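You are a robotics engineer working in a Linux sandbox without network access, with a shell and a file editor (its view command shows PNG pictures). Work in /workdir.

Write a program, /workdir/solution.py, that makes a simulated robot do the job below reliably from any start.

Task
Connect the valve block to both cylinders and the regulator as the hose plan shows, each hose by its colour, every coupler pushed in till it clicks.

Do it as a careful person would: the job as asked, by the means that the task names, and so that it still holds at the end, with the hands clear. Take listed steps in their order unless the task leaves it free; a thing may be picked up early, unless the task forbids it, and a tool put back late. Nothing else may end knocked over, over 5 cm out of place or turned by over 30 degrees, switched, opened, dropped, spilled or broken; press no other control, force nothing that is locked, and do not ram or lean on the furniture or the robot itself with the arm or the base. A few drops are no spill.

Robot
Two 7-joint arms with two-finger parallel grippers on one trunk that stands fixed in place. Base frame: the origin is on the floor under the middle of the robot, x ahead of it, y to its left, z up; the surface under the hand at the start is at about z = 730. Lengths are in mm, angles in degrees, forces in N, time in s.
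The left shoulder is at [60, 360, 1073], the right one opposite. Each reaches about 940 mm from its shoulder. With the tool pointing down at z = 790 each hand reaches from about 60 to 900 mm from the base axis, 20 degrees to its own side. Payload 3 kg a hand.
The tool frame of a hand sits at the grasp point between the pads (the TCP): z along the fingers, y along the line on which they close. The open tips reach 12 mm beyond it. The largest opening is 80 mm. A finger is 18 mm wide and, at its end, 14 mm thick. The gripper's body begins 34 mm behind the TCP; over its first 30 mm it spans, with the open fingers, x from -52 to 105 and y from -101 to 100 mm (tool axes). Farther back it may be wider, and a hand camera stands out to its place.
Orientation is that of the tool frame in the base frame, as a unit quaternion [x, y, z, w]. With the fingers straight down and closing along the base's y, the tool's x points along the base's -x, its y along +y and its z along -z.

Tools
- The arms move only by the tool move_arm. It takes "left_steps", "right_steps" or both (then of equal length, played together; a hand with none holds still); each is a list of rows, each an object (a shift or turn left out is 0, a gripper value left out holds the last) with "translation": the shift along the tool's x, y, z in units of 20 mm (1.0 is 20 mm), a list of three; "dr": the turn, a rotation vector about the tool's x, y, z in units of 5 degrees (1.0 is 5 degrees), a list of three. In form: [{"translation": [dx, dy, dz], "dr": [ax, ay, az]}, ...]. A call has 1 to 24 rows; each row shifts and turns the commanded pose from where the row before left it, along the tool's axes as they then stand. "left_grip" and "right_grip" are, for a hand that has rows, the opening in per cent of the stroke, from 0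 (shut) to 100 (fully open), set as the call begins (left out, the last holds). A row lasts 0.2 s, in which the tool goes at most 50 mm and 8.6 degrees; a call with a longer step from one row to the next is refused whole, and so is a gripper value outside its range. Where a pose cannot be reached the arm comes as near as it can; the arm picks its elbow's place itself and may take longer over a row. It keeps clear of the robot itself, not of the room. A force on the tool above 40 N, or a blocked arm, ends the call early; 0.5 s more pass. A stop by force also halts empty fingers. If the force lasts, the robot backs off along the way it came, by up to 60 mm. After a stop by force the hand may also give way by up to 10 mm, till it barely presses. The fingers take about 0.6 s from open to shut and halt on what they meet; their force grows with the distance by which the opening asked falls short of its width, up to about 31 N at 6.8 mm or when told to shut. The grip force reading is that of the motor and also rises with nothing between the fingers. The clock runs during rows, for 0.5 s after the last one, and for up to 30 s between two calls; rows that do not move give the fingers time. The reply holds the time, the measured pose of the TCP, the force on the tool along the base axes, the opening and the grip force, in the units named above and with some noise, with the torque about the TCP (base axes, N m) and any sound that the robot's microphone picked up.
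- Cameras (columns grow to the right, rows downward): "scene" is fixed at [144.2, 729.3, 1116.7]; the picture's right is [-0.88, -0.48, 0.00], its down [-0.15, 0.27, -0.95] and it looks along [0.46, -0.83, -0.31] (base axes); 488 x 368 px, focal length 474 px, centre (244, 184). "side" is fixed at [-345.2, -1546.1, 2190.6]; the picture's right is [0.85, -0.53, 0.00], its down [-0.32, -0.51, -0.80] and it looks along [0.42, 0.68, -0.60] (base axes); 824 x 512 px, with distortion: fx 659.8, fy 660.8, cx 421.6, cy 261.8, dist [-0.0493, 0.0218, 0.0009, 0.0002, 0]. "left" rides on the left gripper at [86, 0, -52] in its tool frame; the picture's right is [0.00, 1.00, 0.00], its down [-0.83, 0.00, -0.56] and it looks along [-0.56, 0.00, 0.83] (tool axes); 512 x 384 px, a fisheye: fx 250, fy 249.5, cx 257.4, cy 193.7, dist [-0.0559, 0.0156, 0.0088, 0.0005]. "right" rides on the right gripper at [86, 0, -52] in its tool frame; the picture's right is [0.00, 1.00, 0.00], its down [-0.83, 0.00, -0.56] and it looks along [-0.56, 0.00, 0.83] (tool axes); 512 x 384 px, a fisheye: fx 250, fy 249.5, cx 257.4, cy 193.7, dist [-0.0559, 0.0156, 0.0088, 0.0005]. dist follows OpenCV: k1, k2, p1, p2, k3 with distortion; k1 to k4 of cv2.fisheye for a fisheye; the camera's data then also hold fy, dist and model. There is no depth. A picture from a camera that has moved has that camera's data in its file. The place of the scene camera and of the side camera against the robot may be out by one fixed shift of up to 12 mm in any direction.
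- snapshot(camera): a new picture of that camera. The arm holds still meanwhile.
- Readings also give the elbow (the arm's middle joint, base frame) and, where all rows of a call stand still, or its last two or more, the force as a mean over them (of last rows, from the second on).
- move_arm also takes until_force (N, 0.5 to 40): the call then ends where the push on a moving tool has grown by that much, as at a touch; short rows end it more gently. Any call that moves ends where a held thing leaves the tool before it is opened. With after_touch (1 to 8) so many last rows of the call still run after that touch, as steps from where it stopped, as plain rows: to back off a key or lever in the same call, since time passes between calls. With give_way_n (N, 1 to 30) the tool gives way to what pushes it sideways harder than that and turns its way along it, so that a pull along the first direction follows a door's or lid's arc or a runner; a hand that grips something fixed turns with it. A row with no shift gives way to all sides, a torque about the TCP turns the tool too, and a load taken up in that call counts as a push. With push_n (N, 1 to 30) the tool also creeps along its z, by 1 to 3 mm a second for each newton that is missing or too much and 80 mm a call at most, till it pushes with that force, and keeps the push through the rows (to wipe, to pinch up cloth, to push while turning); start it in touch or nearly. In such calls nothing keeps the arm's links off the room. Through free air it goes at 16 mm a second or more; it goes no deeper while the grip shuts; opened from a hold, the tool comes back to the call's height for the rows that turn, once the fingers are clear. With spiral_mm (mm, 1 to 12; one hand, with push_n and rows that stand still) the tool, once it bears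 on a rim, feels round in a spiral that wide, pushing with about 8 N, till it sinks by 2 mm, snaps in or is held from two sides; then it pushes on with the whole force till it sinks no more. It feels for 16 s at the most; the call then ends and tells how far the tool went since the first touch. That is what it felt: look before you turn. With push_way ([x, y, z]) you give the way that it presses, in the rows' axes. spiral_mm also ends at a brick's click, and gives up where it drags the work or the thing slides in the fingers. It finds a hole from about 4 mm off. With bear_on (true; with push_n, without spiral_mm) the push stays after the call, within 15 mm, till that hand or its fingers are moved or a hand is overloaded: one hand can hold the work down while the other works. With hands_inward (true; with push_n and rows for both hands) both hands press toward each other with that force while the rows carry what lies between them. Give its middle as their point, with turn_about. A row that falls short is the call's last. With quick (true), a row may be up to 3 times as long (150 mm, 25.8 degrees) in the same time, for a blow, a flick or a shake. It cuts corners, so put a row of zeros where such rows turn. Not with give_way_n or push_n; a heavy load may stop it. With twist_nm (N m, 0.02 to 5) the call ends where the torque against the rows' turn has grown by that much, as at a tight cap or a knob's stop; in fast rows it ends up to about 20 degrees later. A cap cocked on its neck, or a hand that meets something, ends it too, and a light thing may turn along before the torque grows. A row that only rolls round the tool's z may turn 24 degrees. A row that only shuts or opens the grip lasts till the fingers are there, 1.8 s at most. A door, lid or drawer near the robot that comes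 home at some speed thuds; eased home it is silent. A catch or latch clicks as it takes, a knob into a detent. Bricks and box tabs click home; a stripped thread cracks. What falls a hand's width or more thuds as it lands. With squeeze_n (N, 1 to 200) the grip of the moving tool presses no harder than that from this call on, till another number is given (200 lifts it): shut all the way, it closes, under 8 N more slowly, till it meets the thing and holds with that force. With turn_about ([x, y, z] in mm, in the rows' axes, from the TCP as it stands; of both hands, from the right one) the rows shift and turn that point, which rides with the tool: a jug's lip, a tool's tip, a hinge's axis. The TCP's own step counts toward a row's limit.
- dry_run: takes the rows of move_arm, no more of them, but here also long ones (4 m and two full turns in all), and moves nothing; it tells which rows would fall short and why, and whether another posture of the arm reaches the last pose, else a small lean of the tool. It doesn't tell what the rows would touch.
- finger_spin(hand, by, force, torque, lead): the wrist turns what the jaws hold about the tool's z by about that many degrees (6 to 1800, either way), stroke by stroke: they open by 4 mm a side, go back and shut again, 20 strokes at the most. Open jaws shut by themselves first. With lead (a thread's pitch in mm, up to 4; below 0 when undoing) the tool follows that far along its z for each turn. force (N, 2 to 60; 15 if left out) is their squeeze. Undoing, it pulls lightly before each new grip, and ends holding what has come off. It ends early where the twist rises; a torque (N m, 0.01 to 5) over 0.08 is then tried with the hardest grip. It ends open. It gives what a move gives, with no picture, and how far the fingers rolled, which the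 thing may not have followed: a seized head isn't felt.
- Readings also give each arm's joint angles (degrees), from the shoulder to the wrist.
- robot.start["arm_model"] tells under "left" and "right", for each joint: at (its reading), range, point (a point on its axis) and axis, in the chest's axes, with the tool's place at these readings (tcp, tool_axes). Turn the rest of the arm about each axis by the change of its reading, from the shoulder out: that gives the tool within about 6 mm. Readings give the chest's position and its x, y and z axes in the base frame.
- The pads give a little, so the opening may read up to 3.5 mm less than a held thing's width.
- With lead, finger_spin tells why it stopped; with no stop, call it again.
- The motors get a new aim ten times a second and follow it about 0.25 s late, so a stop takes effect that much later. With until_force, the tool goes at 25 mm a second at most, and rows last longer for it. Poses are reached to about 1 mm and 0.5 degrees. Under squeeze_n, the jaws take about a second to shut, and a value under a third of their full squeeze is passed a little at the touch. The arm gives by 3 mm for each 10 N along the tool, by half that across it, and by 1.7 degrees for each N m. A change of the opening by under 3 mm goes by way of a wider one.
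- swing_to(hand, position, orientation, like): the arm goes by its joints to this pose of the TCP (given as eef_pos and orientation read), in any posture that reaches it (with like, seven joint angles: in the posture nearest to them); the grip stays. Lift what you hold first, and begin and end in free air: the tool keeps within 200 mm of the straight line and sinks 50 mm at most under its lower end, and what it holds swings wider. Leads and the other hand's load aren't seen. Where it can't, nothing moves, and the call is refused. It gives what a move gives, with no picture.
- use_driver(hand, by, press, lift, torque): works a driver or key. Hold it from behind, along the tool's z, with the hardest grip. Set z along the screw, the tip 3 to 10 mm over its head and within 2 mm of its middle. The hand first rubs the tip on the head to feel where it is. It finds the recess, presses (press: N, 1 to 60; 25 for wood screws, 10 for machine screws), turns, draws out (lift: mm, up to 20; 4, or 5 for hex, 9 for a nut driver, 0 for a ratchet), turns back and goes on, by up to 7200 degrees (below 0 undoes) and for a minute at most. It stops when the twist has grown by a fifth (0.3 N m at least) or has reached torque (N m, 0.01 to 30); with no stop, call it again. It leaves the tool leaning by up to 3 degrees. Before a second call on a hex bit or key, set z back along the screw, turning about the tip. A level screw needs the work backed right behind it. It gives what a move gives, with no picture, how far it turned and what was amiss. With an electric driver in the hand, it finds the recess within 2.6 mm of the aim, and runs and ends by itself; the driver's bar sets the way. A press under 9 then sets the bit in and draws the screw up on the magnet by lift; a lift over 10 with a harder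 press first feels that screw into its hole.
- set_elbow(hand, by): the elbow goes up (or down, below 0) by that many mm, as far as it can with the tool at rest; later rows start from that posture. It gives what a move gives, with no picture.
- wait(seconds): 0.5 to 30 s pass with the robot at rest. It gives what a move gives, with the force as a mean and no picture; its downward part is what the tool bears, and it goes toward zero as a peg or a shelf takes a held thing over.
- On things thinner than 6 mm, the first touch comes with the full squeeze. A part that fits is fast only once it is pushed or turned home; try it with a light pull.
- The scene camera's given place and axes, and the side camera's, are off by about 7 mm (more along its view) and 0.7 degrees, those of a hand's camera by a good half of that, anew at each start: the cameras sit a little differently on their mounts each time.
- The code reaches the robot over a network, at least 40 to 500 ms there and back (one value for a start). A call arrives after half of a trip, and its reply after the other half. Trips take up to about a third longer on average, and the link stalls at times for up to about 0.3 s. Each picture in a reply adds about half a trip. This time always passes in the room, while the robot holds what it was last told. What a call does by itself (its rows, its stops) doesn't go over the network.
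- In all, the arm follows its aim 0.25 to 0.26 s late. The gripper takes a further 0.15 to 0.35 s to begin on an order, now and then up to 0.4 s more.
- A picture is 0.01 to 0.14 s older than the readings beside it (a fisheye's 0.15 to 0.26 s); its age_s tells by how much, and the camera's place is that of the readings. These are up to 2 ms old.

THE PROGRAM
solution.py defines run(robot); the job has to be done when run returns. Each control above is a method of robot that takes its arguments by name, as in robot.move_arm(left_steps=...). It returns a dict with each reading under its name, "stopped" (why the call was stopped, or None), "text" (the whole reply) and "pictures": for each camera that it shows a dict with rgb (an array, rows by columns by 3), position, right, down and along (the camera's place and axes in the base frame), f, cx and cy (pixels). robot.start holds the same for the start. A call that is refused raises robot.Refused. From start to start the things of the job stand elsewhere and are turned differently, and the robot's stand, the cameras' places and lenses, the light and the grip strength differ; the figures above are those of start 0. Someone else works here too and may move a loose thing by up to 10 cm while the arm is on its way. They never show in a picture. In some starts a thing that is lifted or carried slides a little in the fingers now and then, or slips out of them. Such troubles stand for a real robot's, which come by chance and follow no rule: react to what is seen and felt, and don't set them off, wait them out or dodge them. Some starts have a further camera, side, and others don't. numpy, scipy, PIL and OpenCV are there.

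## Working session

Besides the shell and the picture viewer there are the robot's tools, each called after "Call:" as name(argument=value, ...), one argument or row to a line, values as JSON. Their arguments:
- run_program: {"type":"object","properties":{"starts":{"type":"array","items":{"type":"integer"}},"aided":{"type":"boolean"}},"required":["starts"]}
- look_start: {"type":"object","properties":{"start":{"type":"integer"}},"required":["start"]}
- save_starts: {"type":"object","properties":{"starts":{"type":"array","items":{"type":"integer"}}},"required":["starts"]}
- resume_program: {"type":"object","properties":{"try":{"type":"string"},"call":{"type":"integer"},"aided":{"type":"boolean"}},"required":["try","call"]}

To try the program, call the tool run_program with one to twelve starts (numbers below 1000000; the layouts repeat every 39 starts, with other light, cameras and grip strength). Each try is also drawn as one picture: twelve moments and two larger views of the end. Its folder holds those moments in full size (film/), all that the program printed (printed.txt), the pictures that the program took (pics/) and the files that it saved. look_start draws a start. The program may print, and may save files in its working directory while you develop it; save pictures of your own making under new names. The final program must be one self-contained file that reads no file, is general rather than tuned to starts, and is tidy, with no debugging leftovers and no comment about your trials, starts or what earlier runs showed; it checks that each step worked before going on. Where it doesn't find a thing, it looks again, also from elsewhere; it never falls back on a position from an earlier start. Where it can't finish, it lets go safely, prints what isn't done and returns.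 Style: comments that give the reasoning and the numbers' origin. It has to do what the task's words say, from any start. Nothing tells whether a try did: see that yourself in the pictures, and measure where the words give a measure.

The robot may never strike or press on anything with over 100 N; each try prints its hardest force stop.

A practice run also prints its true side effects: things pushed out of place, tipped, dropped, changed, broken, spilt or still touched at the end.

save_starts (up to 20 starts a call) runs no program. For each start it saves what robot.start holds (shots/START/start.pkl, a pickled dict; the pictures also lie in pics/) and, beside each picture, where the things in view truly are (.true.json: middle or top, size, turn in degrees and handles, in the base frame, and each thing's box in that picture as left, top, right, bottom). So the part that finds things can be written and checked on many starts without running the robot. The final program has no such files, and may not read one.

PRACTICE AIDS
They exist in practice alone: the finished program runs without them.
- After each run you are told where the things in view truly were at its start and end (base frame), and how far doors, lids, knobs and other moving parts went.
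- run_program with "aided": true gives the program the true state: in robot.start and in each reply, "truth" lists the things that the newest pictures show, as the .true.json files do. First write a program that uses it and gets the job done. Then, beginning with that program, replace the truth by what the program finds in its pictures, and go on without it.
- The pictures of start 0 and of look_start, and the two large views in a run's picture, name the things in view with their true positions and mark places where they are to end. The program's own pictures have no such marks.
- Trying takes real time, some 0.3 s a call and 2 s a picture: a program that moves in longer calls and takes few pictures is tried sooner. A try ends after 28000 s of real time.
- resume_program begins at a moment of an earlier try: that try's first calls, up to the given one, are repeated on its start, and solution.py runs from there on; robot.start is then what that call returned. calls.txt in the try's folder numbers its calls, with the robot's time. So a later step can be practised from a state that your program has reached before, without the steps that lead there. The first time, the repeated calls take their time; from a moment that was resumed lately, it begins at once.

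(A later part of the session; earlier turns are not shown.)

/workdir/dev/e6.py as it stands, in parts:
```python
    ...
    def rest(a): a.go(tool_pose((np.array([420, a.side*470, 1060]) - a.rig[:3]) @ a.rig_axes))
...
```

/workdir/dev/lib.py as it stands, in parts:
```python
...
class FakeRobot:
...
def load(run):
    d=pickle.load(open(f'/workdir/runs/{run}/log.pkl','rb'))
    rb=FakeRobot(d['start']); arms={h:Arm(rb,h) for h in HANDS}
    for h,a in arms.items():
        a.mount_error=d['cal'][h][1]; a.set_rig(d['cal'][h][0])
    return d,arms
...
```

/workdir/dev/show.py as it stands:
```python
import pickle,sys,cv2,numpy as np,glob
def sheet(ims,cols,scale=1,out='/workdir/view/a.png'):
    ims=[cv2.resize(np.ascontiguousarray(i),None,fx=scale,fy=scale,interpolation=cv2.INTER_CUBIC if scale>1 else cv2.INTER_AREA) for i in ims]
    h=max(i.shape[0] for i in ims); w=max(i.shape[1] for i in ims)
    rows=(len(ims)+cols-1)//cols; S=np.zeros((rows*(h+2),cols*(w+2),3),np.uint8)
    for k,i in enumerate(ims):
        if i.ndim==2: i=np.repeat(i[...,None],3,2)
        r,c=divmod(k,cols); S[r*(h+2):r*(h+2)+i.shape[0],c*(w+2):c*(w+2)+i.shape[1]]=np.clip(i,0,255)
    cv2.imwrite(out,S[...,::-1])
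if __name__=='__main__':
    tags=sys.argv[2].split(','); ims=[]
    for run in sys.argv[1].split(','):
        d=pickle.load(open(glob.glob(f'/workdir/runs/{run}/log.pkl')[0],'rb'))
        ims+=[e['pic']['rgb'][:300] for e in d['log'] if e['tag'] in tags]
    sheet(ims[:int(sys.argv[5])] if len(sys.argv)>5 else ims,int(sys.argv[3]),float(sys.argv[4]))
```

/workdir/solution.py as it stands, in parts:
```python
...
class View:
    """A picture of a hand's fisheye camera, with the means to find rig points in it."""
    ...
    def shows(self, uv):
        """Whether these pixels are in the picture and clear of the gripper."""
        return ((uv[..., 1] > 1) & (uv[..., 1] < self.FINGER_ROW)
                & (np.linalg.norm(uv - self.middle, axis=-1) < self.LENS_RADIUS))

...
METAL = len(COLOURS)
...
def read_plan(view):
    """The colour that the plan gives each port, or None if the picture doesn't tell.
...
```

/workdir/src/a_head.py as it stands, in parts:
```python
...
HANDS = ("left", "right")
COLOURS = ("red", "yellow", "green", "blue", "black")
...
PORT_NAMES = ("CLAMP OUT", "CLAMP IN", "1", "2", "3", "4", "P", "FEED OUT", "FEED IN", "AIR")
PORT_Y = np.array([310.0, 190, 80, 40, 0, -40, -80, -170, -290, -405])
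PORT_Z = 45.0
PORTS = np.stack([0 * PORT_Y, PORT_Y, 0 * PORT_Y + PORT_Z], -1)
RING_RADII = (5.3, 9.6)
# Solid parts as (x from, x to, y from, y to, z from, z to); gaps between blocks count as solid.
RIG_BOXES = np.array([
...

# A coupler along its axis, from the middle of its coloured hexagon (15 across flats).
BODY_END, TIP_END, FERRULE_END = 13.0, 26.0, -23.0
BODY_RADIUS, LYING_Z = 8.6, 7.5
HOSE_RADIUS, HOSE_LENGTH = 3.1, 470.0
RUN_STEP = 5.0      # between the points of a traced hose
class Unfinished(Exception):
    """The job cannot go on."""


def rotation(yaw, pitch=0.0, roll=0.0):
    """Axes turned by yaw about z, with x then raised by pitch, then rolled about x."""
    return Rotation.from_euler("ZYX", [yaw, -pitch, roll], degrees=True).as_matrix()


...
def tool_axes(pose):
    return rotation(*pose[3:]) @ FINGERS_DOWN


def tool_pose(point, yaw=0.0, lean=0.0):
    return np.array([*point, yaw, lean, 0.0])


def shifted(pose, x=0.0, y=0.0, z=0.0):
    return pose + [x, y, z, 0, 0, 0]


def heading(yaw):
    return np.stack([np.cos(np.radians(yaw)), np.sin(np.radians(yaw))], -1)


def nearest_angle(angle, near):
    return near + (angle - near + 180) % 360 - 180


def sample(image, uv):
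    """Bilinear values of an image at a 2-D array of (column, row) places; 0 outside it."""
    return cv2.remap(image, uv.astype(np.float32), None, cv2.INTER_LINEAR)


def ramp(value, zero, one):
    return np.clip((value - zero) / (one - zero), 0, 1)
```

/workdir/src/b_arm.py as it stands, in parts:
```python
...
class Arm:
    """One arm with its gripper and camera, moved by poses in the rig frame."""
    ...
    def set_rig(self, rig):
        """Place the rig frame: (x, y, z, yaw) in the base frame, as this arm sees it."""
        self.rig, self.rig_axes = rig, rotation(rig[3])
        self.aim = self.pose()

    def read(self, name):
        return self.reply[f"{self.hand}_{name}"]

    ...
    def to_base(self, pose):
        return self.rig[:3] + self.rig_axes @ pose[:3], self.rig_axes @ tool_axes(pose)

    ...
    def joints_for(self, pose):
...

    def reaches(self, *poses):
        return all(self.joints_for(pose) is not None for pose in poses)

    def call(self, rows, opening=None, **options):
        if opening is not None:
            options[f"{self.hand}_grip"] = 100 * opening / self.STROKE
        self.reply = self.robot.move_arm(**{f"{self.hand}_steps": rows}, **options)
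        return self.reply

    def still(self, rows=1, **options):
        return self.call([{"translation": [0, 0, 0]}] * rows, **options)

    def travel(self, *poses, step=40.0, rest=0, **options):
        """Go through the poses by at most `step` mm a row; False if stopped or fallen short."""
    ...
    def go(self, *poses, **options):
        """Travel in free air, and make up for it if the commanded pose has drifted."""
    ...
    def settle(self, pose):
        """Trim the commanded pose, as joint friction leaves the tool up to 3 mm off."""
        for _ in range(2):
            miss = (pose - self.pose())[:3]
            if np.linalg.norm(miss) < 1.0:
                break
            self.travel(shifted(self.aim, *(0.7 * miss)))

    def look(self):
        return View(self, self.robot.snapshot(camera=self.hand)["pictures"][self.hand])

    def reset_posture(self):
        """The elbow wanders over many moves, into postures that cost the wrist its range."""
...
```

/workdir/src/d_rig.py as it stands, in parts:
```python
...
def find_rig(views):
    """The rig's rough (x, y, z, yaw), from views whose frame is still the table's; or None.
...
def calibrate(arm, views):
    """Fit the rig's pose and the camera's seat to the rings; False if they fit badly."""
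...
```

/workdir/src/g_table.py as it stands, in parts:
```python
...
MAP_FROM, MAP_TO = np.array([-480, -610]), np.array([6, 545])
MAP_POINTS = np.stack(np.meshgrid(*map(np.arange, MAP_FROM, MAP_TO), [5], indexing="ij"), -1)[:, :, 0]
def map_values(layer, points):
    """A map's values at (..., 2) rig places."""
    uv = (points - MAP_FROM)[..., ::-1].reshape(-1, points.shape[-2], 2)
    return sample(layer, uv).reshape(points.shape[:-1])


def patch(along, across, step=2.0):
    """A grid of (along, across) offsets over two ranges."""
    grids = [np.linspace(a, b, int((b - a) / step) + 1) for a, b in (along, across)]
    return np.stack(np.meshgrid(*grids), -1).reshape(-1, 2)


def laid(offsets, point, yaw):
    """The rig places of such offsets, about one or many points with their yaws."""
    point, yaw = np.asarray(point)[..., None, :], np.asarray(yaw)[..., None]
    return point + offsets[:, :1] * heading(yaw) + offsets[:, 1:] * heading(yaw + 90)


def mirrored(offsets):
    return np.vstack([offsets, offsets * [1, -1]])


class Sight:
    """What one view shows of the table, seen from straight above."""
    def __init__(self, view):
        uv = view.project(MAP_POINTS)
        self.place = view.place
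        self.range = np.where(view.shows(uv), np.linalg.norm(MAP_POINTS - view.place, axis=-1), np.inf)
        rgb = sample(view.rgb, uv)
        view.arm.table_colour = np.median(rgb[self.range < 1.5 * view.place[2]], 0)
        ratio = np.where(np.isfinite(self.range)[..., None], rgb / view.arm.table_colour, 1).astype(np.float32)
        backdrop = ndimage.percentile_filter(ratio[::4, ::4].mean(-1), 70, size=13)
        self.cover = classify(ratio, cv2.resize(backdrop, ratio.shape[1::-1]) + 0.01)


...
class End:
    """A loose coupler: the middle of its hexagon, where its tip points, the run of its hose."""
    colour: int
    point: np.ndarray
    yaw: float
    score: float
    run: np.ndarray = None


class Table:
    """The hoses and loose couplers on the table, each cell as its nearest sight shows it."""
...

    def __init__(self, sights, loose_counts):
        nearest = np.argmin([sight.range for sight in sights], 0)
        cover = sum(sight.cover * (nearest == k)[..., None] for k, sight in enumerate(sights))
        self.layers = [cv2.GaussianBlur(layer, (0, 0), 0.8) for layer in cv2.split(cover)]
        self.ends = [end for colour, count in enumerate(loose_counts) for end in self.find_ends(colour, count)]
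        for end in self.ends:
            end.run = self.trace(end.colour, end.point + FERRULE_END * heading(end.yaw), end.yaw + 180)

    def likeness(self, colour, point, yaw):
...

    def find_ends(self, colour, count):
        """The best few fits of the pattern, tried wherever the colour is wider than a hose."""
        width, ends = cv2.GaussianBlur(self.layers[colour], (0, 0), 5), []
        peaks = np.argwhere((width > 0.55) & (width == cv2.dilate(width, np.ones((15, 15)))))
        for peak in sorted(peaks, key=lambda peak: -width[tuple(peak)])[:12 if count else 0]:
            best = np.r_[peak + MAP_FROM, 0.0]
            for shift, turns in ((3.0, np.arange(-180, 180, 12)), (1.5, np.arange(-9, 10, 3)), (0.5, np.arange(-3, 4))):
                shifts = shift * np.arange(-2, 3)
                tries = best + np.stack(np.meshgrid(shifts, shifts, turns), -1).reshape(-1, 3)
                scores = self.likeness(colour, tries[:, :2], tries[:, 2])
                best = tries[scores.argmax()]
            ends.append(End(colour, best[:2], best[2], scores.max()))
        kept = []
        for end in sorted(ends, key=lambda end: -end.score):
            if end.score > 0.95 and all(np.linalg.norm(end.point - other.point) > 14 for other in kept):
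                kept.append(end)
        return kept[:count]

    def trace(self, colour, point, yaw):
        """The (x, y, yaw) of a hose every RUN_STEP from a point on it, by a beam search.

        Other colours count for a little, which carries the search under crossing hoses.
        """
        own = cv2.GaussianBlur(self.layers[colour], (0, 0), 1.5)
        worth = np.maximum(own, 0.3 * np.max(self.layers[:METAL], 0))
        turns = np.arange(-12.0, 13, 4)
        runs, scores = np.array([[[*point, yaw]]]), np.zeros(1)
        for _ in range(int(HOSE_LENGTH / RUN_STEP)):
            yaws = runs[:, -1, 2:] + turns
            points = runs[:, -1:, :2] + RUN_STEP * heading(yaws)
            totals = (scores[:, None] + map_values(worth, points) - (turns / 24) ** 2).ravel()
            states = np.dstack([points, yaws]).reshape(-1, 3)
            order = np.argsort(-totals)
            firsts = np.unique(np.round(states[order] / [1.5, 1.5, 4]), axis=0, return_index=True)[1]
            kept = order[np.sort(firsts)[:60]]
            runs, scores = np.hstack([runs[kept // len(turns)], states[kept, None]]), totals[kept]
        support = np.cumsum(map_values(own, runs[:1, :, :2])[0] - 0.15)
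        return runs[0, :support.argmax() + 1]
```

View /workdir/view/a.png

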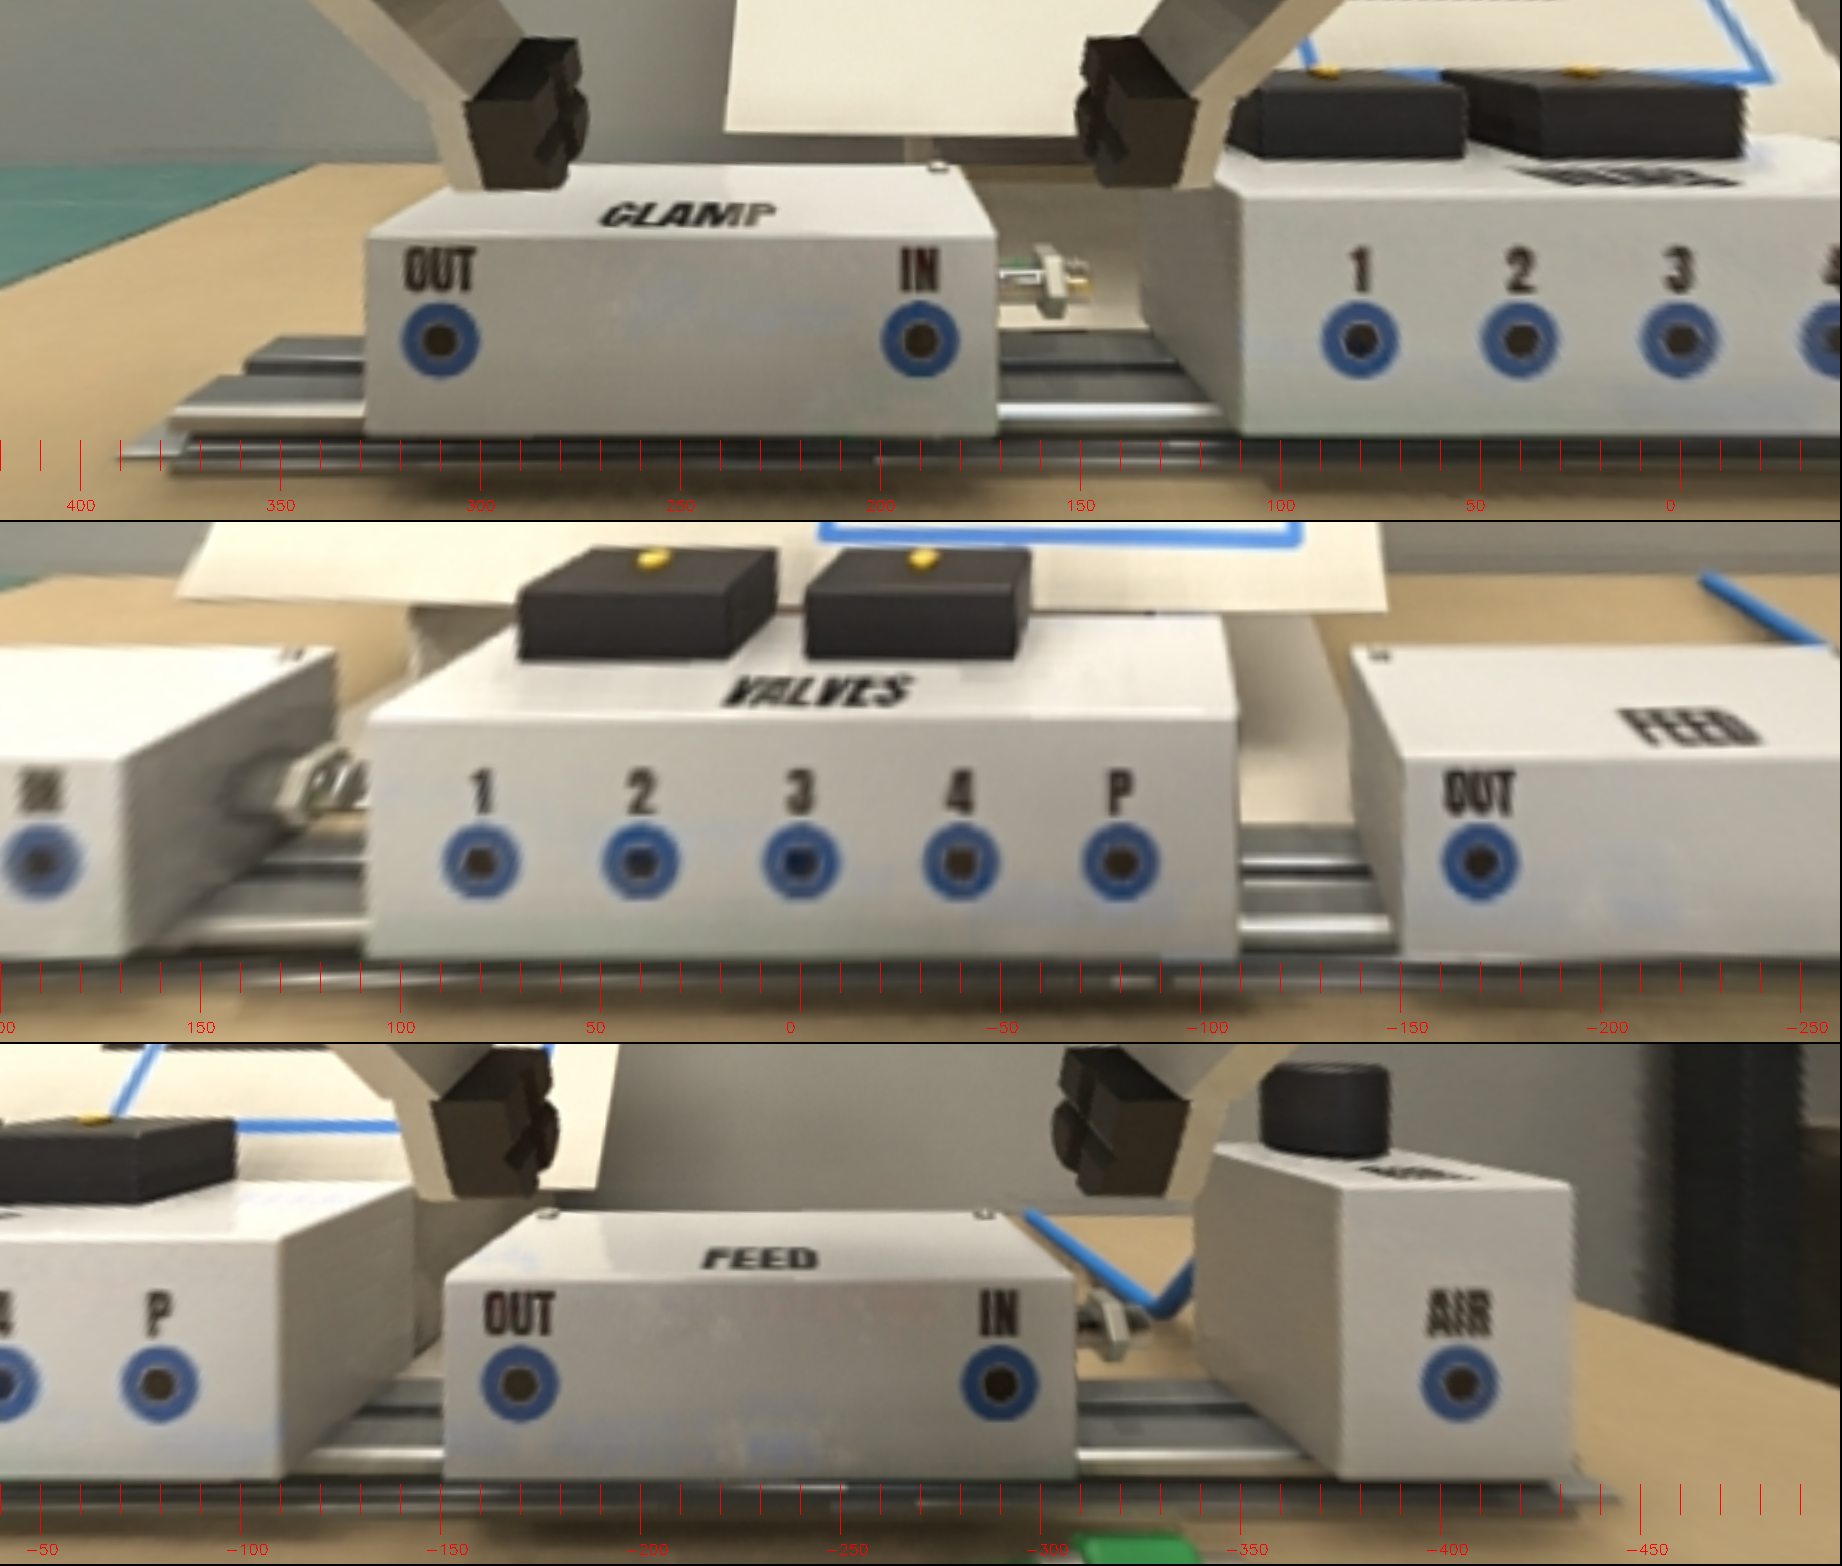

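```bash
cd /workdir; python - <<'EOF'
p='src/a_head.py'; s=open(p).read()
a=s.index("# Solid parts as"); b=s.index("# A coupler along its axis")
s=s[:a]+'''# Solid parts as (x of the front, y from, y to, top); all behind a front counts as solid.
RIG_BOXES = np.array([
    [10, -465, 405, 21],      # rail
    [0, 170, 330, 71],        # CLAMP cylinder
    [0, -110, 110, 81],       # valve block
    [0, -310, -150, 71],      # FEED cylinder
    [0, -435, -375, 96],      # regulator
    [18, -375, 170, 55],      # piston rods
    [25, -70, 70, 105],       # solenoids with their buttons
    [20, -425, -385, 125],    # the regulator's knob
    [70, -500, 500, 345],     # wherever the plan may stand
], float)

'''+s[b:]
s=s.replace('''    """The job cannot go on."""
''','''    """The job cannot go on."""


class Setback(Exception):
    """A step didn't work out; the job goes on from a new look at the table."""
''')
open(p,'w').write(s)

p='src/g_table.py'; s=open(p).read()
s=s.replace('''        self.range = np.where(view.shows(uv), np.linalg.norm(MAP_POINTS - view.place, axis=-1), np.inf)
        rgb = sample(view.rgb, uv)
        view.arm.table_colour = np.median(rgb[self.range < 1.5 * view.place[2]], 0)
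''','''        # The distance to each cell, counted longer the more aslant it is seen.
        self.range = np.where(view.shows(uv), ((MAP_POINTS - view.place) ** 2).sum(-1) / view.place[2], np.inf)
        rgb = sample(view.rgb, uv)
        view.arm.table_colour = np.median(rgb[self.range < 2.2 * view.place[2]], 0)
''')
s=s.replace('''    score: float
    run: np.ndarray = None
''','''    score: float        # of the fit; 0 if the place is only guessed from the hose's run
    run: np.ndarray = None
''')
s=s.replace('''    def __init__(self, sights, loose_counts):''','''    def __init__(self, sights, plan, filled):''')
s=s.replace('''        self.ends = [end for colour, count in enumerate(loose_counts) for end in self.find_ends(colour, count)]
        for end in self.ends:
            end.run = self.trace(end.colour, end.point + FERRULE_END * heading(end.yaw), end.yaw + 180)
''','''        self.ends = []
        for colour in np.unique(plan[~filled]):
            ends = self.find_ends(colour)[:np.sum(plan[~filled] == colour)]
            for end in ends:
                end.run = self.trace(colour, end.point + FERRULE_END * heading(end.yaw), end.yaw + 180)
            for port in PORTS[filled & (plan == colour)] if not ends else []:
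                ends = [self.guess_end(colour, port, min(sights, key=lambda sight: abs(sight.place[1] - port[1])))]
            self.ends += ends
''')
s=s.replace("def find_ends(self, colour, count):","def find_ends(self, colour):").replace("[:12 if count else 0]","[:10]").replace("return kept[:count]","return kept")
s=s.replace('''    def trace(self''','''    def guess_end(self, colour, port, sight):
        """Where a hose's hidden end must be, going by its run from the port."""
        leg = port + [-40, 0, 0]
        seen_at = sight.place + (leg - sight.place) * (sight.place[2] - 5) / (sight.place[2] - leg[2])
        run = self.trace(colour, seen_at[:2], 180)[::-1] + [0, 0, 180]
        return End(colour, run[0, :2] + FERRULE_END * heading(run[0, 2]), run[0, 2] - 180, 0.0, run)

    def trace(self''')
open(p,'w').write(s)
EOF
cat > src/h_planner.py <<'EOF'


# ---------------------------------------------------------------------------- choosing a step

# A coupler is held 7 mm behind its middle, which leaves the tip free, with the hand leaning
# back to clear the regulator. The heights are the TCP's where the fingers touch the table.
GRIP_BEHIND, GRIP_LEAN, GRIP_Z, GRIP_OPENING = 7.0, 15.0, 14.2, 26.0
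PINCH_Z, PINCH_OPENING = 12.5, 18.0
RAKE_LEAN, RAKE_Z = 22.0, 15.0
# From this far off the ports, the gripper's 202 mm bar clears any plugged coupler.
FREE_X = -150.0

# The gripper's low points as (ahead, aside, behind the TCP), felt out against the blocks.
OUTLINE = np.array(
    [(a, y, 34) for a in (-18, 18) for y in np.linspace(-101, 101, 15)]         # bar
    + [(a, y, 44) for a in np.linspace(24, 52, 8) for y in (-18, 0, 18)]        # bump on its back
    + [(a, y, 43) for a in (-45, -65, -85, -105) for y in (-30, -10, 10, 30)]   # camera
    + [(a, y, -12) for a in (-9, 9) for y in (-14, 0, 14)])                     # fingertips


def grip_pose(point, yaw):
    return tool_pose([*(point - GRIP_BEHIND * heading(yaw)), GRIP_Z], yaw, GRIP_LEAN)


def seated_pose(port):
    """Where the TCP is when a coupler that was gripped on the table is home in a port."""
    return tool_pose(PORTS[port] + [-BODY_END - GRIP_BEHIND, 0, GRIP_Z - LYING_Z], 0, GRIP_LEAN)


def fits(pose, filled):
    """Whether the gripper can come down to a pose beside the rig and the plugged couplers."""
    plugs = [[FERRULE_END - BODY_END - 2, y - 9, y + 9, PORT_Z + 9] for y in PORT_Y[filled]]
    front, right, left, top = np.vstack([RIG_BOXES, *plugs]).T
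    x, y, z = (pose[:3] + OUTLINE @ rotation(*pose[3:]).T).T[..., None]
    return not np.any((x > front - 4) & (y > right - 4) & (y < left + 4) & (z < top + 1))


@dataclass
class Step:
    """What to do next. The hand comes down on the table at `start` and ends at `finish`."""
    cost: float
    kind: str
    colour: int
    arm: Arm
    start: np.ndarray
    finish: np.ndarray
    port: int = None


class Planner:
    """Weighs the steps that the table allows.

    The base costs give the order: first rake out every hose that plugged couplers would shut
    in, then finish a hose that is begun, then begin the next. A step that was tried before
    at the same place costs more each time, so that another gets its turn.
    """

    def __init__(self, job, table):
        self.job, self.table = job, table
        self.anything = np.max(table.layers, 0)
        self.others = [np.max(table.layers[:k] + table.layers[k + 1:METAL], 0) for k in range(METAL)]

    def best(self):
        steps = []
        for colour in {end.colour for end in self.table.ends}:
            ends = [end for end in self.table.ends if end.colour == colour]
            begun = self.job.filled[self.job.plan == colour].any()
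            shut_in = not begun and not any(fits(grip_pose(end.point, end.yaw), self.job.plan >= 0) for end in ends)
            for end in ends:
                base = 10 if begun else 25 - end.run[:, 0].mean() / 60      # inner hoses first
                steps += [self.plug(end, base), self.rake(end, 0 if shut_in else base + 16)]
        step = min(filter(None, steps), key=lambda step: step.cost, default=None)
        for end in self.table.ends:
            base = 17 if self.job.filled[self.job.plan == end.colour].any() else 35
            if step is None or step.cost > base:
                step = min(filter(None, [step, self.shift(end, base)]), key=lambda step: step.cost, default=None)
        return step

    def area(self, layer, offsets, point, yaw):
        """The square millimetres that a layer covers in a patch."""
        return 4 * map_values(layer, laid(offsets, point, yaw)).sum(-1)

    def repeats(self, kind, colour, point):
        """How often this kind of step was spent on this hose, the more so at this place."""
        return sum(1 if np.linalg.norm(step.start[:2] - point) < 15 else 0.4
                   for step in self.job.spent if (step.kind, step.colour) == (kind, colour))

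    def port_for(self, end):
        """The port for an end and the end's yaw, counted so that the hose forms a plain U.

        A hose's left end goes into its left port, turning clockwise on the way.
        """
        left, right = np.flatnonzero(self.job.plan == end.colour)
        filled = self.job.filled
        is_left = filled[right] or (not filled[left] and end.point[1] > end.run[-1, 1])
        return (left, nearest_angle(end.yaw, 110)) if is_left else (right, nearest_angle(end.yaw, -110))

    def arm_for(self, *poses):
        """The arm that reaches all these poses, the nearer one if both do."""
        side = np.mean([pose[1] for pose in poses]) + self.job.arms[0].rig[1]
        return next((arm for arm in sorted(self.job.arms, key=lambda arm: -arm.side * side) if arm.reaches(*poses)), None)

    def plug(self, end, base):
        port, yaw = self.port_for(end)
        start = grip_pose(end.point, yaw)
        in_the_way = self.area(self.anything, mirrored(patch((-9, 9), (13, 27))), start[:2], yaw)
        if not end.score or in_the_way > 45 or not fits(start, self.job.filled):
            return None
        arm = self.arm_for(start, seated_pose(port))
        # A hose that lies across this one is lifted along, the more so near the coupler.
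        covered = map_values(self.others[end.colour], end.run[None, :, :2])[0]
        cost = base + in_the_way / 15 + covered @ np.exp(-np.arange(len(covered)) / 40) / 2
        cost += self.area(self.others[end.colour], patch((-24, 26), (-10, 10)), end.point, yaw) / 40
        cost += 5 * self.repeats("plug", end.colour, start[:2])
        return arm and Step(cost, "plug", end.colour, arm, start, seated_pose(port), port)

    def rake(self, end, base):
        """Set the shut fingers down behind the hose and draw it away from the rail.

        About 110 mm from the coupler, the hose's end follows without swinging round.
        """
        options = []
        for index, (x, y, yaw) in enumerate(end.run[:60]):
            edge = end.run[np.abs(end.run[:, 1] - y) < 15, 0].max()
            if index < 6 or x < FREE_X + 10 or abs(np.cos(np.radians(yaw))) > 0.7:
                continue
            for gap in (14, 10, 7):
                start = tool_pose([edge + gap, y, RAKE_Z], 0, RAKE_LEAN)
                if fits(start, self.job.filled):
                    cost = base + abs(index * RUN_STEP - 100) / 50 + (14 - gap) / 4 - end.point[0] / 100
                    cost += self.area(self.others[end.colour], patch((-8, 12), (-16, 16)), start[:2], 0) / 25
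                    options.append((cost + 4 * self.repeats("rake", end.colour, start[:2]), index, start))
                    break
        for cost, _, start in sorted(options)[:6]:
            finish = np.r_[FREE_X - 15, start[1:]]
            arm = self.arm_for(start, finish)
            if arm:
                return Step(cost, "rake", end.colour, arm, start, finish)
        return None

    def pinches(self, end):
        """The best few (cost, index in the run, pose) to pinch a hose, near its coupler."""
        options = []
        for index in range(3, min(len(end.run) - 3, 60)):
            point, (dx, dy) = end.run[index, :2], end.run[index - 3, :2] - end.run[index + 3, :2]
            yaw = np.degrees(np.arctan2(dy, dx))
            cost = index * RUN_STEP / 40 + 5 * self.repeats("shift", end.colour, point)
            cost += self.area(self.anything, mirrored(patch((-10, 10), (8, 24))), point, yaw) / 15
            cost += self.area(self.others[end.colour], patch((-10, 10), (-6, 6)), point, yaw) / 15
            if map_values(self.table.layers[end.colour], point[None, None])[0, 0] > 0.4:
                options += [(cost, index, tool_pose([*point, PINCH_Z], turn)) for turn in (yaw, nearest_angle(yaw + 180, 0))]
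        kept = []
        for cost, index, pose in sorted(options, key=lambda option: option[0]):
            apart = all(abs(index - other) > 8 or abs(pose[3] - known[3]) > 90 for _, other, known in kept)
            if len(kept) < 4 and apart and fits(pose, self.job.filled) and self.arm_for(pose):
                kept.append((cost, index, pose))
        return kept

    def shift(self, end, base):
        """Pinch the hose and lay its coupler down where it can be gripped and plugged.

        The hose is springy: it stays where it is put if it has swung about its far end as a
        whole, so any further turn costs extra.
        """
        port, yaw = self.port_for(end)
        room = ndimage.distance_transform_edt(self.others[end.colour] < 0.5).astype(np.float32)
        span, far, options = np.arange(-160, 161, 20), end.run[-1, :2], []
        moves = np.stack(np.meshgrid(span, span, [-60, -30, 0, 30, 60]), -1).reshape(-1, 3)
        begun = self.job.filled[self.job.plan == end.colour].any()
        for cost, index, start in self.pinches(end):
            places = start[:2] + moves[:, :2]
            before, after = (start[:2] - far) @ [1, 1j], (places - far) @ [1, 1j]
            turns = np.angle(after / before, deg=True) + moves[:, 2]
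            lead = (end.point - start[:2]) @ [1, 1j] * np.exp(1j * np.radians(turns))
            points, yaws = places + np.c_[lead.real, lead.imag], yaw + turns
            clearance = map_values(room, laid(patch((-30, 20), (0, 0), 10), points, yaws)).min(-1)
            costs = (cost + np.hypot(*moves[:, :2].T) / 80 + np.abs(moves[:, 2]) / 20
                     + np.maximum(abs(before) - np.abs(after), 0) / 60      # pushed, it buckles
                     + 8 * ramp(clearance, 55, 15) + np.maximum(np.abs(yaws) - 85, 0) / 10)
            good = (points[:, 0] < FREE_X - 15) & (points[:, 0] > -340) & (np.abs(points[:, 1] + 30) < 480)
            good &= np.hypot(*moves[:, :2].T) > 25
            if begun:
                good &= np.abs(after) < 0.92 * (HOSE_LENGTH - index * RUN_STEP)
            options += [(costs[k], start, tool_pose([*places[k], PINCH_Z], start[3] + turns[k]), points[k], yaws[k])
                        for k in np.flatnonzero(good)]
        for cost, start, finish, point, yaw in sorted(options, key=lambda option: option[0])[:400]:
            # The coupler must be in reach even if it springs back some way.
            if fits(finish, self.job.filled) and self.arm_for(grip_pose(point, yaw + 10 * np.sign(yaw)), seated_pose(port)):
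                arm = self.arm_for(start, finish)
                if arm:
                    return Step(base + cost, "shift", end.colour, arm, start, finish)
        return None
EOF
cat > src/i_hands.py <<'EOF'


# ---------------------------------------------------------------------------- doing a step

HOVER_Z = 100.0     # from here up the gripper may turn anywhere in front of the rig
CARRY_Z = 78.0      # a held coupler and the fingers pass over the plugged ones


def at_height(pose, z):
    return np.r_[pose[:2], z, pose[3:]]


def must(done, trouble):
    if not done:
        raise Setback(trouble)


def touch_down(arm, pose, opening):
    """Set the fingers on the table; how far above it they have come to rest."""
    must(arm.go(at_height(pose, HOVER_Z), opening=opening), "the arm didn't get there")
    must(arm.go(at_height(pose, 62), step=20), "the way down is blocked")
    arm.settle(at_height(pose, 62))
    for force in (5, 7):    # the first stop may be for a hose that gives way
        arm.travel(at_height(arm.aim, pose[2] - 3), step=5, until_force=force)
        if arm.pose()[2] < pose[2] + 1.5:
            break
    return arm.pose()[2] - pose[2]


def carry(arm, *poses, **options):
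    width = arm.width()
    arrived = arm.go(*poses, **options)
    must(arm.width() > width - 2.5, "it slipped out of the fingers")
    must(arrived, "the arm was stopped")


def lay_down(arm, pose):
    """Lower what is held at a pose until it rests on something, and open the fingers."""
    arm.go(at_height(pose, arm.aim[2]), step=25)
    arm.travel(shifted(pose, z=2), step=5, until_force=5)
    arm.still(3, opening=arm.width() + 9)


def withdraw(arm):
    """Straight up, slowly at first, so that the fingers leave the hoses lying."""
    arm.aim = arm.pose()
    arm.travel(shifted(arm.aim, z=25), step=12)
    arm.travel(at_height(arm.aim, max(arm.aim[2], 140)), step=30)


def rake(job, step):
    arm = step.arm
    must(touch_down(arm, step.start, 0) < 8, "the fingers didn't get down behind the hose")
    arm.travel(shifted(arm.pose(), z=1.5))
    drawn = arm.travel(at_height(step.finish, step.finish[2] + 1.5), step=5, until_force=12)
    arm.travel(shifted(arm.aim, x=5))
    must(drawn, "the hose is caught")


def shift(job, step):
    arm = step.arm
    must(touch_down(arm, step.start, PINCH_OPENING) < 3, "something lies under the fingers")
    arm.still(4, opening=0)
    must(arm.width() > 2.5, "the fingers missed the hose")
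    carry(arm, shifted(step.start, z=22), step=12)
    try:
        carry(arm, shifted(step.finish, z=22), step=5, until_force=8)
    finally:
        lay_down(arm, at_height(arm.aim, PINCH_Z))


def plug(job, step):
    arm = step.arm
    must(touch_down(arm, step.start, GRIP_OPENING) < 3, "something lies under the fingers")
    arm.still(4, opening=0)
    must(14.3 < arm.width() < 17.5, "the grip on the coupler is bad")
    try:
        carry(arm, at_height(step.start, CARRY_Z), step=20)
        carry(arm, at_height(shifted(step.finish, x=-60), CARRY_Z), at_height(shifted(step.finish, x=-25), CARRY_Z), step=25)
        arm.look()
        push_home(arm, step.finish)
    except Setback:
        if arm.width() > 2.5:
            arm.go(at_height(shifted(arm.aim, x=-25 if arm.aim[0] > -60 else 0), arm.aim[2]), step=10)
            arm.go(at_height(arm.aim, CARRY_Z), step=20)
            lay_down(arm, step.start)
        raise
    job.filled[step.port] = True
    arm.still(3, opening=GRIP_OPENING - 3)
    arm.travel(shifted(arm.aim, x=-8, z=28), step=10)


def push_home(arm, seat):
    """Feel for the hole with the coupler's tip, push till it clicks and try it with a pull."""
    front = shifted(seat, x=BODY_END - TIP_END - 6)
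    for spiral in (7, 12):
        for force in (6, 10):
            if arm.travel(shifted(front, x=-6), front, step=5, until_force=force):
                break
        arm.settle(front)
        way = tool_axes(arm.aim).T @ [1, 0, 0]
        reply = arm.still(3, push_n=20, spiral_mm=spiral, push_way=way.tolist())
        arm.aim = arm.pose()
        must(arm.width() > 12, "it slipped out of the fingers")
        if arm.aim[0] > seat[0] - 7 and holds(arm):
            return
        arm.travel(np.r_[front[0], arm.aim[1:]], step=5)
    raise Setback("the coupler didn't go in")


def holds(arm):
    """Whether the coupler stays in when the hand draws back with a few newtons."""
    home = arm.aim
    for back in (1.5, 3, 4.5):
        arm.travel(shifted(home, x=-back), rest=3)
        if arm.force()[0] > 3.5:
            arm.travel(shifted(home, x=-0.5))
            return True
    return False


ACTIONS = {"plug": plug, "shift": shift, "rake": rake}
EOF
cat > src/j_job.py <<'EOF'


# ---------------------------------------------------------------------------- the job

def look_pose(x, y, height):
    """The pose that puts the camera about over a place, short of the rig's solid parts."""
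    return tool_pose([min(x + 60, -25), y, height], 0, -20)


class Job:
    MOST_STEPS = 60

    def __init__(self, robot):
        self.robot = robot
        self.arms = [Arm(robot, hand) for hand in HANDS]
        self.plan = None
        self.filled = np.zeros(len(PORTS), bool)
        self.spent = []     # the steps on each hose since a coupler of it last went in

    def stand_by(self, arm):
        """Take an arm out of the other's way, high at its own side."""
        pose = tool_pose((np.array([340, arm.side * 600, 1100]) - arm.rig[:3]) @ arm.rig_axes)
        if np.abs(arm.aim - pose).max() > 5:
            arm.go(pose)

    def use(self, arm):
        self.stand_by(self.arms[arm is self.arms[0]])

    def view_from(self, arm, pose):
        arm.go(pose, rest=2)    # the rest rows outlast the lag of the arm and the picture
        return arm.look()

    def set_up(self):
        views = [View(arm, self.robot.start["pictures"][arm.hand]) for arm in self.arms]
        rig = find_rig(views)
        for x, y, lean in ((450, 220, 0), (520, 330, 10), (560, 180, 20)):
            if rig is None:
                rig = find_rig([self.view_from(arm, tool_pose([x, arm.side * y, 330], 0, lean)) for arm in self.arms])
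        if rig is None:
            raise Unfinished("the row of ports wasn't found")
        for arm in self.arms:
            arm.set_rig(rig)
        for arm in self.arms:
            self.use(arm)
            self.study_rig(arm)
        if self.plan is None:
            raise Unfinished("the hose plan couldn't be read")

    def study_rig(self, arm):
        """Read the plan, and look at the ports from near and far and from both sides."""
        side, views = arm.side, []
        y = side * 75 - 15
        for x, aside in ((-60, 0), (-30, -side * 70), (-30, side * 70)):
            if self.plan is None:
                self.plan = read_plan(self.view_from(arm, tool_pose([x, y + aside, 320], 0, 40)))
        for higher in (0, 30):
            for x, aside, z, yaw, lean in ((-130, 0, 190, 0, 22), (-70, 150, 120, 0, 22), (-110, -50, 130, -35, 5),
                                           (-70, 60, 110, 35, 15), (-50, -20, 100, 0, 15)):
                views.append(self.view_from(arm, tool_pose([x - higher, y + side * aside, z + higher], side * yaw, lean)))
            found = calibrate(arm, views)
            arm.go(shifted(arm.aim, x=-60, z=100))
            if found:
                return
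        raise Unfinished("the ports couldn't be measured")

    def survey(self):
        """Both hands side by side over the table, the one that worked last going first."""
        sights = []
        for arm in sorted(self.arms, key=lambda arm: arm.aim[2]):
            arm.go(look_pose(-170, arm.side * 260 - 30, 280), rest=2)
            arm.reset_posture()
            sights.append(Sight(arm.look()))
        return sights

    def choose(self):
        """The next step, checked from close by; None if nothing more can be done."""
        sights = self.survey()
        further = [look_pose(x, y, 200) for x in (-330, -70) for y in (-450, -200, 100, 380)]
        for _ in range(len(further) + 6):
            planner = Planner(self, Table(sights, self.plan, self.filled))
            step = planner.best()
            if step is None:
                if not further:
                    return None
                pose = further.pop()
                arm = planner.arm_for(pose)
            elif any(sight.place[2] < 250 and np.linalg.norm(sight.place[:2] - step.start[:2]) < 90 for sight in sights):
                return step
            else:
                arm, pose = step.arm, look_pose(*step.start[:2], 150)
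            if arm:
                self.use(arm)
                sights.append(Sight(self.view_from(arm, pose)))
        return step

    def do(self, step):
        self.use(step.arm)
        self.spent.append(step)
        try:
            ACTIONS[step.kind](self, step)
        except Setback as trouble:
            print(f"{step.kind} {COLOURS[step.colour]}: {trouble}")
            step.arm.still(3, opening=step.arm.width() + 4 if step.kind != "rake" else 0)
        withdraw(step.arm)
        if step.port is not None and self.filled[step.port]:
            self.spent = [other for other in self.spent if other.colour != step.colour]

    def work(self):
        for _ in range(self.MOST_STEPS):
            if self.filled.all():
                return
            step = self.choose()
            if step is None:
                raise Unfinished("no loose coupler can be found or freed")
            self.do(step)
        raise Unfinished("too many steps have failed")


def run(robot):
    job = Job(robot)
    try:
        job.set_up()
        job.work()
    except Unfinished as reason:
        left = ", ".join(name for name, filled in zip(PORT_NAMES, job.filled) if not filled)
        print(f"Not finished, as {reason}. Ports without a hose: {left}.")
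    for arm in sorted(job.arms, key=lambda arm: arm.aim[2]):
        job.stand_by(arm)
EOF
python - <<'EOF'
p='/workdir/src/b_arm.py'; s=open(p).read()
s=s.replace('''    def reaches(self, *poses):
        return all(self.joints_for(pose) is not None for pose in poses)
''','''    def reaches(self, *poses):
        grain = np.array([20, 20, 20, 5, 5, 5])     # poses this near each other share an answer
        for pose in poses:
            key = tuple(np.round(pose / grain))
            if key not in self.reach:
                across = -self.side * self.to_base(pose)[0][1]      # the other hand waits over there
                self.reach[key] = across < 330 and self.joints_for(pose) is not None
            if not self.reach[key]:
                return False
        return True
''')
s=s.replace('''        self.rig, self.rig_axes = rig, rotation(rig[3])
''','''        self.rig, self.rig_axes, self.reach = rig, rotation(rig[3]), {}
''')
s=s.replace('''options[f"{self.hand}_grip"] = 100 * opening / self.STROKE''','''options[f"{self.hand}_grip"] = min(100 * opening / self.STROKE, 100)''')
open(p,'w').write(s)
EOF
cat > src/z_debug.py <<'EOF'


# ======================= DEBUG =======================
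import pickle, time as _time
LOG = []
_PAL = np.array([[230,30,30],[240,210,0],[0,170,60],[30,90,255],[0,0,0],[200,170,230]], np.float32)
def _r(x, n=0): return np.round(np.asarray(x, float), n).tolist() if n else np.round(np.asarray(x, float)).astype(int).tolist()
_STATE = dict(n=0, table=None, t=0)
def _out(*a):
    with open('detail.txt', 'a') as f: print(*a, file=f)
def _draw(T, step):
    L = np.dstack(T.layers); im = np.clip(255*(1-L.sum(-1, keepdims=True)), 0, 255) + L@_PAL
    im = np.ascontiguousarray(np.clip(im, 0, 255).astype(np.uint8))
    px = lambda p: (np.round((np.asarray(p)-MAP_FROM)[..., ::-1])).astype(np.int32)
    for e in T.ends:
        cv2.polylines(im, [px(laid(np.array([[-13,-9],[13,-9],[26,0],[13,9],[-13,9]]), e.point, e.yaw))], True, (255,0,255) if e.score else (0,200,200), 1)
        for p in e.run[::3]: cv2.circle(im, tuple(px(p[:2]).tolist()), 1, (255,255,255), -1)
    if step:
        for p, c in ((step.start, (255,120,0)), (step.finish, (0,200,200))):
            cv2.polylines(im, [px(laid(np.array([[-9,-27],[9,-27],[9,27],[-9,27]]), p[:2], p[3]))], True, c, 2)
        cv2.line(im, tuple(px(step.start[:2]).tolist()), tuple(px(step.finish[:2]).tolist()), (255,120,0), 1)
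    im = np.ascontiguousarray(im[::-1, ::-1][:420])
    if step: cv2.putText(im, f"{_STATE['n']} {step.kind} {COLOURS[step.colour]} {step.arm.hand[0]} {step.cost:.1f}", (10, 405), 0, 1.1, (0,0,0), 2)
    return im
_best = Planner.best
def _pbest(self):
    t = _time.process_time(); s = _best(self); _STATE['table'] = self.table
    _out('  plan', s and (s.kind, COLOURS[s.colour], s.arm.hand, round(s.cost, 1), _r(s.start[[0,1,3]])), 'cpu', round(_time.process_time()-t, 1))
    return s
Planner.best = _pbest
_look = Arm.look
def _alook(self):
    r = self.robot.snapshot(camera=self.hand)
    pic = dict(r['pictures'][self.hand]); v = View(self, pic)
    pic = dict(pic, rgb=cv2.imencode('.jpg', pic['rgb'][..., ::-1], [1, 97, cv2.IMWRITE_JPEG_SAMPLING_FACTOR, cv2.IMWRITE_JPEG_SAMPLING_FACTOR_444])[1])
    LOG.append(dict(n=_STATE['n'], hand=self.hand, pic=pic, truth=r.get('truth'), pose=self.pose(), width=self.width(), filled=_STATE['job'].filled.copy()))
    return v
Arm.look = _alook
_call = Arm.call
def _acall(self, rows, opening=None, **o):
    r = _call(self, rows, opening, **o); _STATE['t'] = r['time_s']
    extra = [l for l in r['text'].split('\n') if not l.startswith(('left_', 'right_', 'time_s', 'chest'))]
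    _out('    ', r['time_s'], self.hand[0], len(rows), {k: v for k, v in o.items() if k != 'push_way'}, opening, _r(self.pose(), 1), 'F', _r(self.force(), 1), 'w', self.width(), 'j', _r(self.read('joint angles')), ' | '.join(extra)[:330])
    if 'spiral_mm' in o: _STATE['sp'].append(('snap' in r['text'], _r(self.pose()[:3] - _STATE['step'].finish[:3], 1)))
    return r
Arm.call = _acall
_do = Job.do
def _jdo(self, step):
    cv2.imwrite(f"map{_STATE['n']:02d}.png", _draw(_STATE['table'], step)[..., ::-1])
    _out('STEP', _STATE['n'], step.kind, COLOURS[step.colour], step.arm.hand, step.port, _r(step.start), _r(step.finish))
    _STATE.update(step=step, sp=[]); _do(self, step)
    print(_STATE['n'], step.kind, COLOURS[step.colour], step.arm.hand[0], step.port if step.port is not None else '', _STATE['sp'] or '', int(_STATE['t']))
    _STATE['n'] += 1
Job.do = _jdo
_init = Job.__init__
def _jinit(self, robot): _STATE['job'] = self; _init(self, robot)
Job.__init__ = _jinit
_run = run
def run(robot):
    try:
        _run(robot)
        if _STATE['job'].plan is not None:
            j = _STATE['job']; cv2.imwrite(f"map{_STATE['n']:02d}.png", _draw(_STATE['table'], None)[..., ::-1])
    finally:
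        j = _STATE['job']
        pickle.dump(dict(log=LOG, start=robot.start, plan=j.plan, cal={a.hand: (a.rig, a.mount_error) for a in j.arms}), open('log.pkl', 'wb'))
EOF
sed -i '/print("calib"/d' src/d_rig.py
cat > build.sh <<'EOF'
#!/bin/bash
cd /workdir
if [ "$1" = final ]; then cat src/[a-y]_*.py > solution.py; else cat src/[a-z]_*.py > solution.py; fi
python -m py_compile solution.py && wc -l solution.py
EOF
chmod +x build.sh; ./build.sh
cd dev; cat > t21.py <<'EOF'
from lib import *
from show import sheet
import time
ims=[]
for run in sorted(glob.glob('/workdir/runs/010_*')):
    d,arms=load(run.split('/')[-1])
    es=[e for e in d['log'] if e['tag']=='park']
    job=Job(FakeRobot(d['start'])); job.arms=list(arms.values()); job.plan=np.array([2,0,0,1,2,4,3,1,4,3])
    T=Table([Sight(View(arms[e['hand']],e['pic'])) for e in es[:2]],job.plan,job.filled)
    P=Planner(job,T); t=time.time(); s=P.best(); print(run[-7:],s.kind,COLOURS[s.colour],round(s.cost,1),np.round(s.start),round(time.time()-t,2))
    for e in T.ends:
        t=time.time(); st=[P.plug(e,0),P.rake(e,0),P.shift(e,0)]
        print('   ',COLOURS[e.colour],np.round(e.point),round(e.yaw),[s and (s.arm.hand[0],round(float(s.cost),1)) for s in st],round(time.time()-t,1))
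    if run.endswith('48'): break
EOF
python t21.py
```

```text
1099 solution.py
start39 rake green 0.6 [ -35. -232.   15.    0.   22.    0.] 0.41
    red [-160. -214.] -85 [('r', 0.3), None, ('r', 4.0)] 0.2
    red [-208.  296.] 97 [('l', 0.4), None, ('l', 1.7)] 0.2
    yellow [-250.  298.] 90 [('l', 0.2), None, ('l', 1.5)] 0.2
    yellow [-271. -214.] -93 [('r', 0.4), None, ('r', 2.7)] 0.2
    green [ -60. -355.] -92 [None, ('r', 0.6), None] 0.1
    green [-22. 156.] 85 [None, ('r', 3.3), None] 0.1
    blue [-122.  322.] 99 [('l', 0.2), ('r', 1.2), ('l', 3.5)] 0.2
    blue [ -12. -178.] -71 [None, ('l', 2.2), None] 0.1
    black [-220. -324.] -94 [('r', 0.0), None, ('r', 1.3)] 0.2
    black [-196.  188.] 86 [('l', 3.8), None, ('l', 6.3)] 0.2
start44 rake green 0.5 [ -42. -121.   15.    0.   22.    0.] 0.39
    red [-146. -205.] -84 [('l', 2.7), None, ('r', 3.2)] 0.2
    red [-163.  306.] 90 [('l', 0.1), None, ('l', 1.7)] 0.2
    yellow [-174. -376.] -81 [('r', 0.2), None, ('r', 1.2)] 0.2
    yellow [-276.  126.] 103 [('l', 3.1), None, ('l', 3.3)] 0.2
    green [ -54. -244.] -87 [None, ('r', 0.5), None] 0.1
    green [-76. 267.] 92 [None, ('l', 0.8), None] 0.1
    blue [-100.  173.] 87 [None, ('l', 1.0), ('l', 5.6)] 0.2
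    blue [-126. -338.] -93 [('r', 0.4), ('r', 1.3), ('r', 3.6)] 0.2
    black [-200.  235.] 90 [('l', 0.6), None, ('l', 2.0)] 0.2
    black [-207. -277.] -90 [None, None, ('r', 5.8)] 0.2
start48 rake blue 1.0 [-74. 151.  15.   0.  22.   0.] 0.32
    red [-148. -291.] -89 [('r', 0.1), None, ('r', 1.4)] 0.2
    red [-152.  221.] 90 [None, None, ('l', 3.3)] 0.2
    yellow [-252. -298.] -90 [None, None, ('r', 1.0)] 0.2
    yellow [-266.  213.] 94 [('l', 0.9), None, ('l', 2.2)] 0.2
    green [-34. 192.] 91 [None, ('l', 1.6), None] 0.1
    green [ -12. -319.] -89 [None, None, None] 0.1
    blue [ -48. -233.] -89 [None, ('r', 1.2), None] 0.1
    blue [-104.  273.] 99 [None, ('l', 1.0), None] 0.1
    black [-154.  309.] 78 [('l', 0.1), None, ('l', 0.7)] 0.2
    black [-134. -192.] -71 [None, None, ('r', 5.7)] 0.4
```

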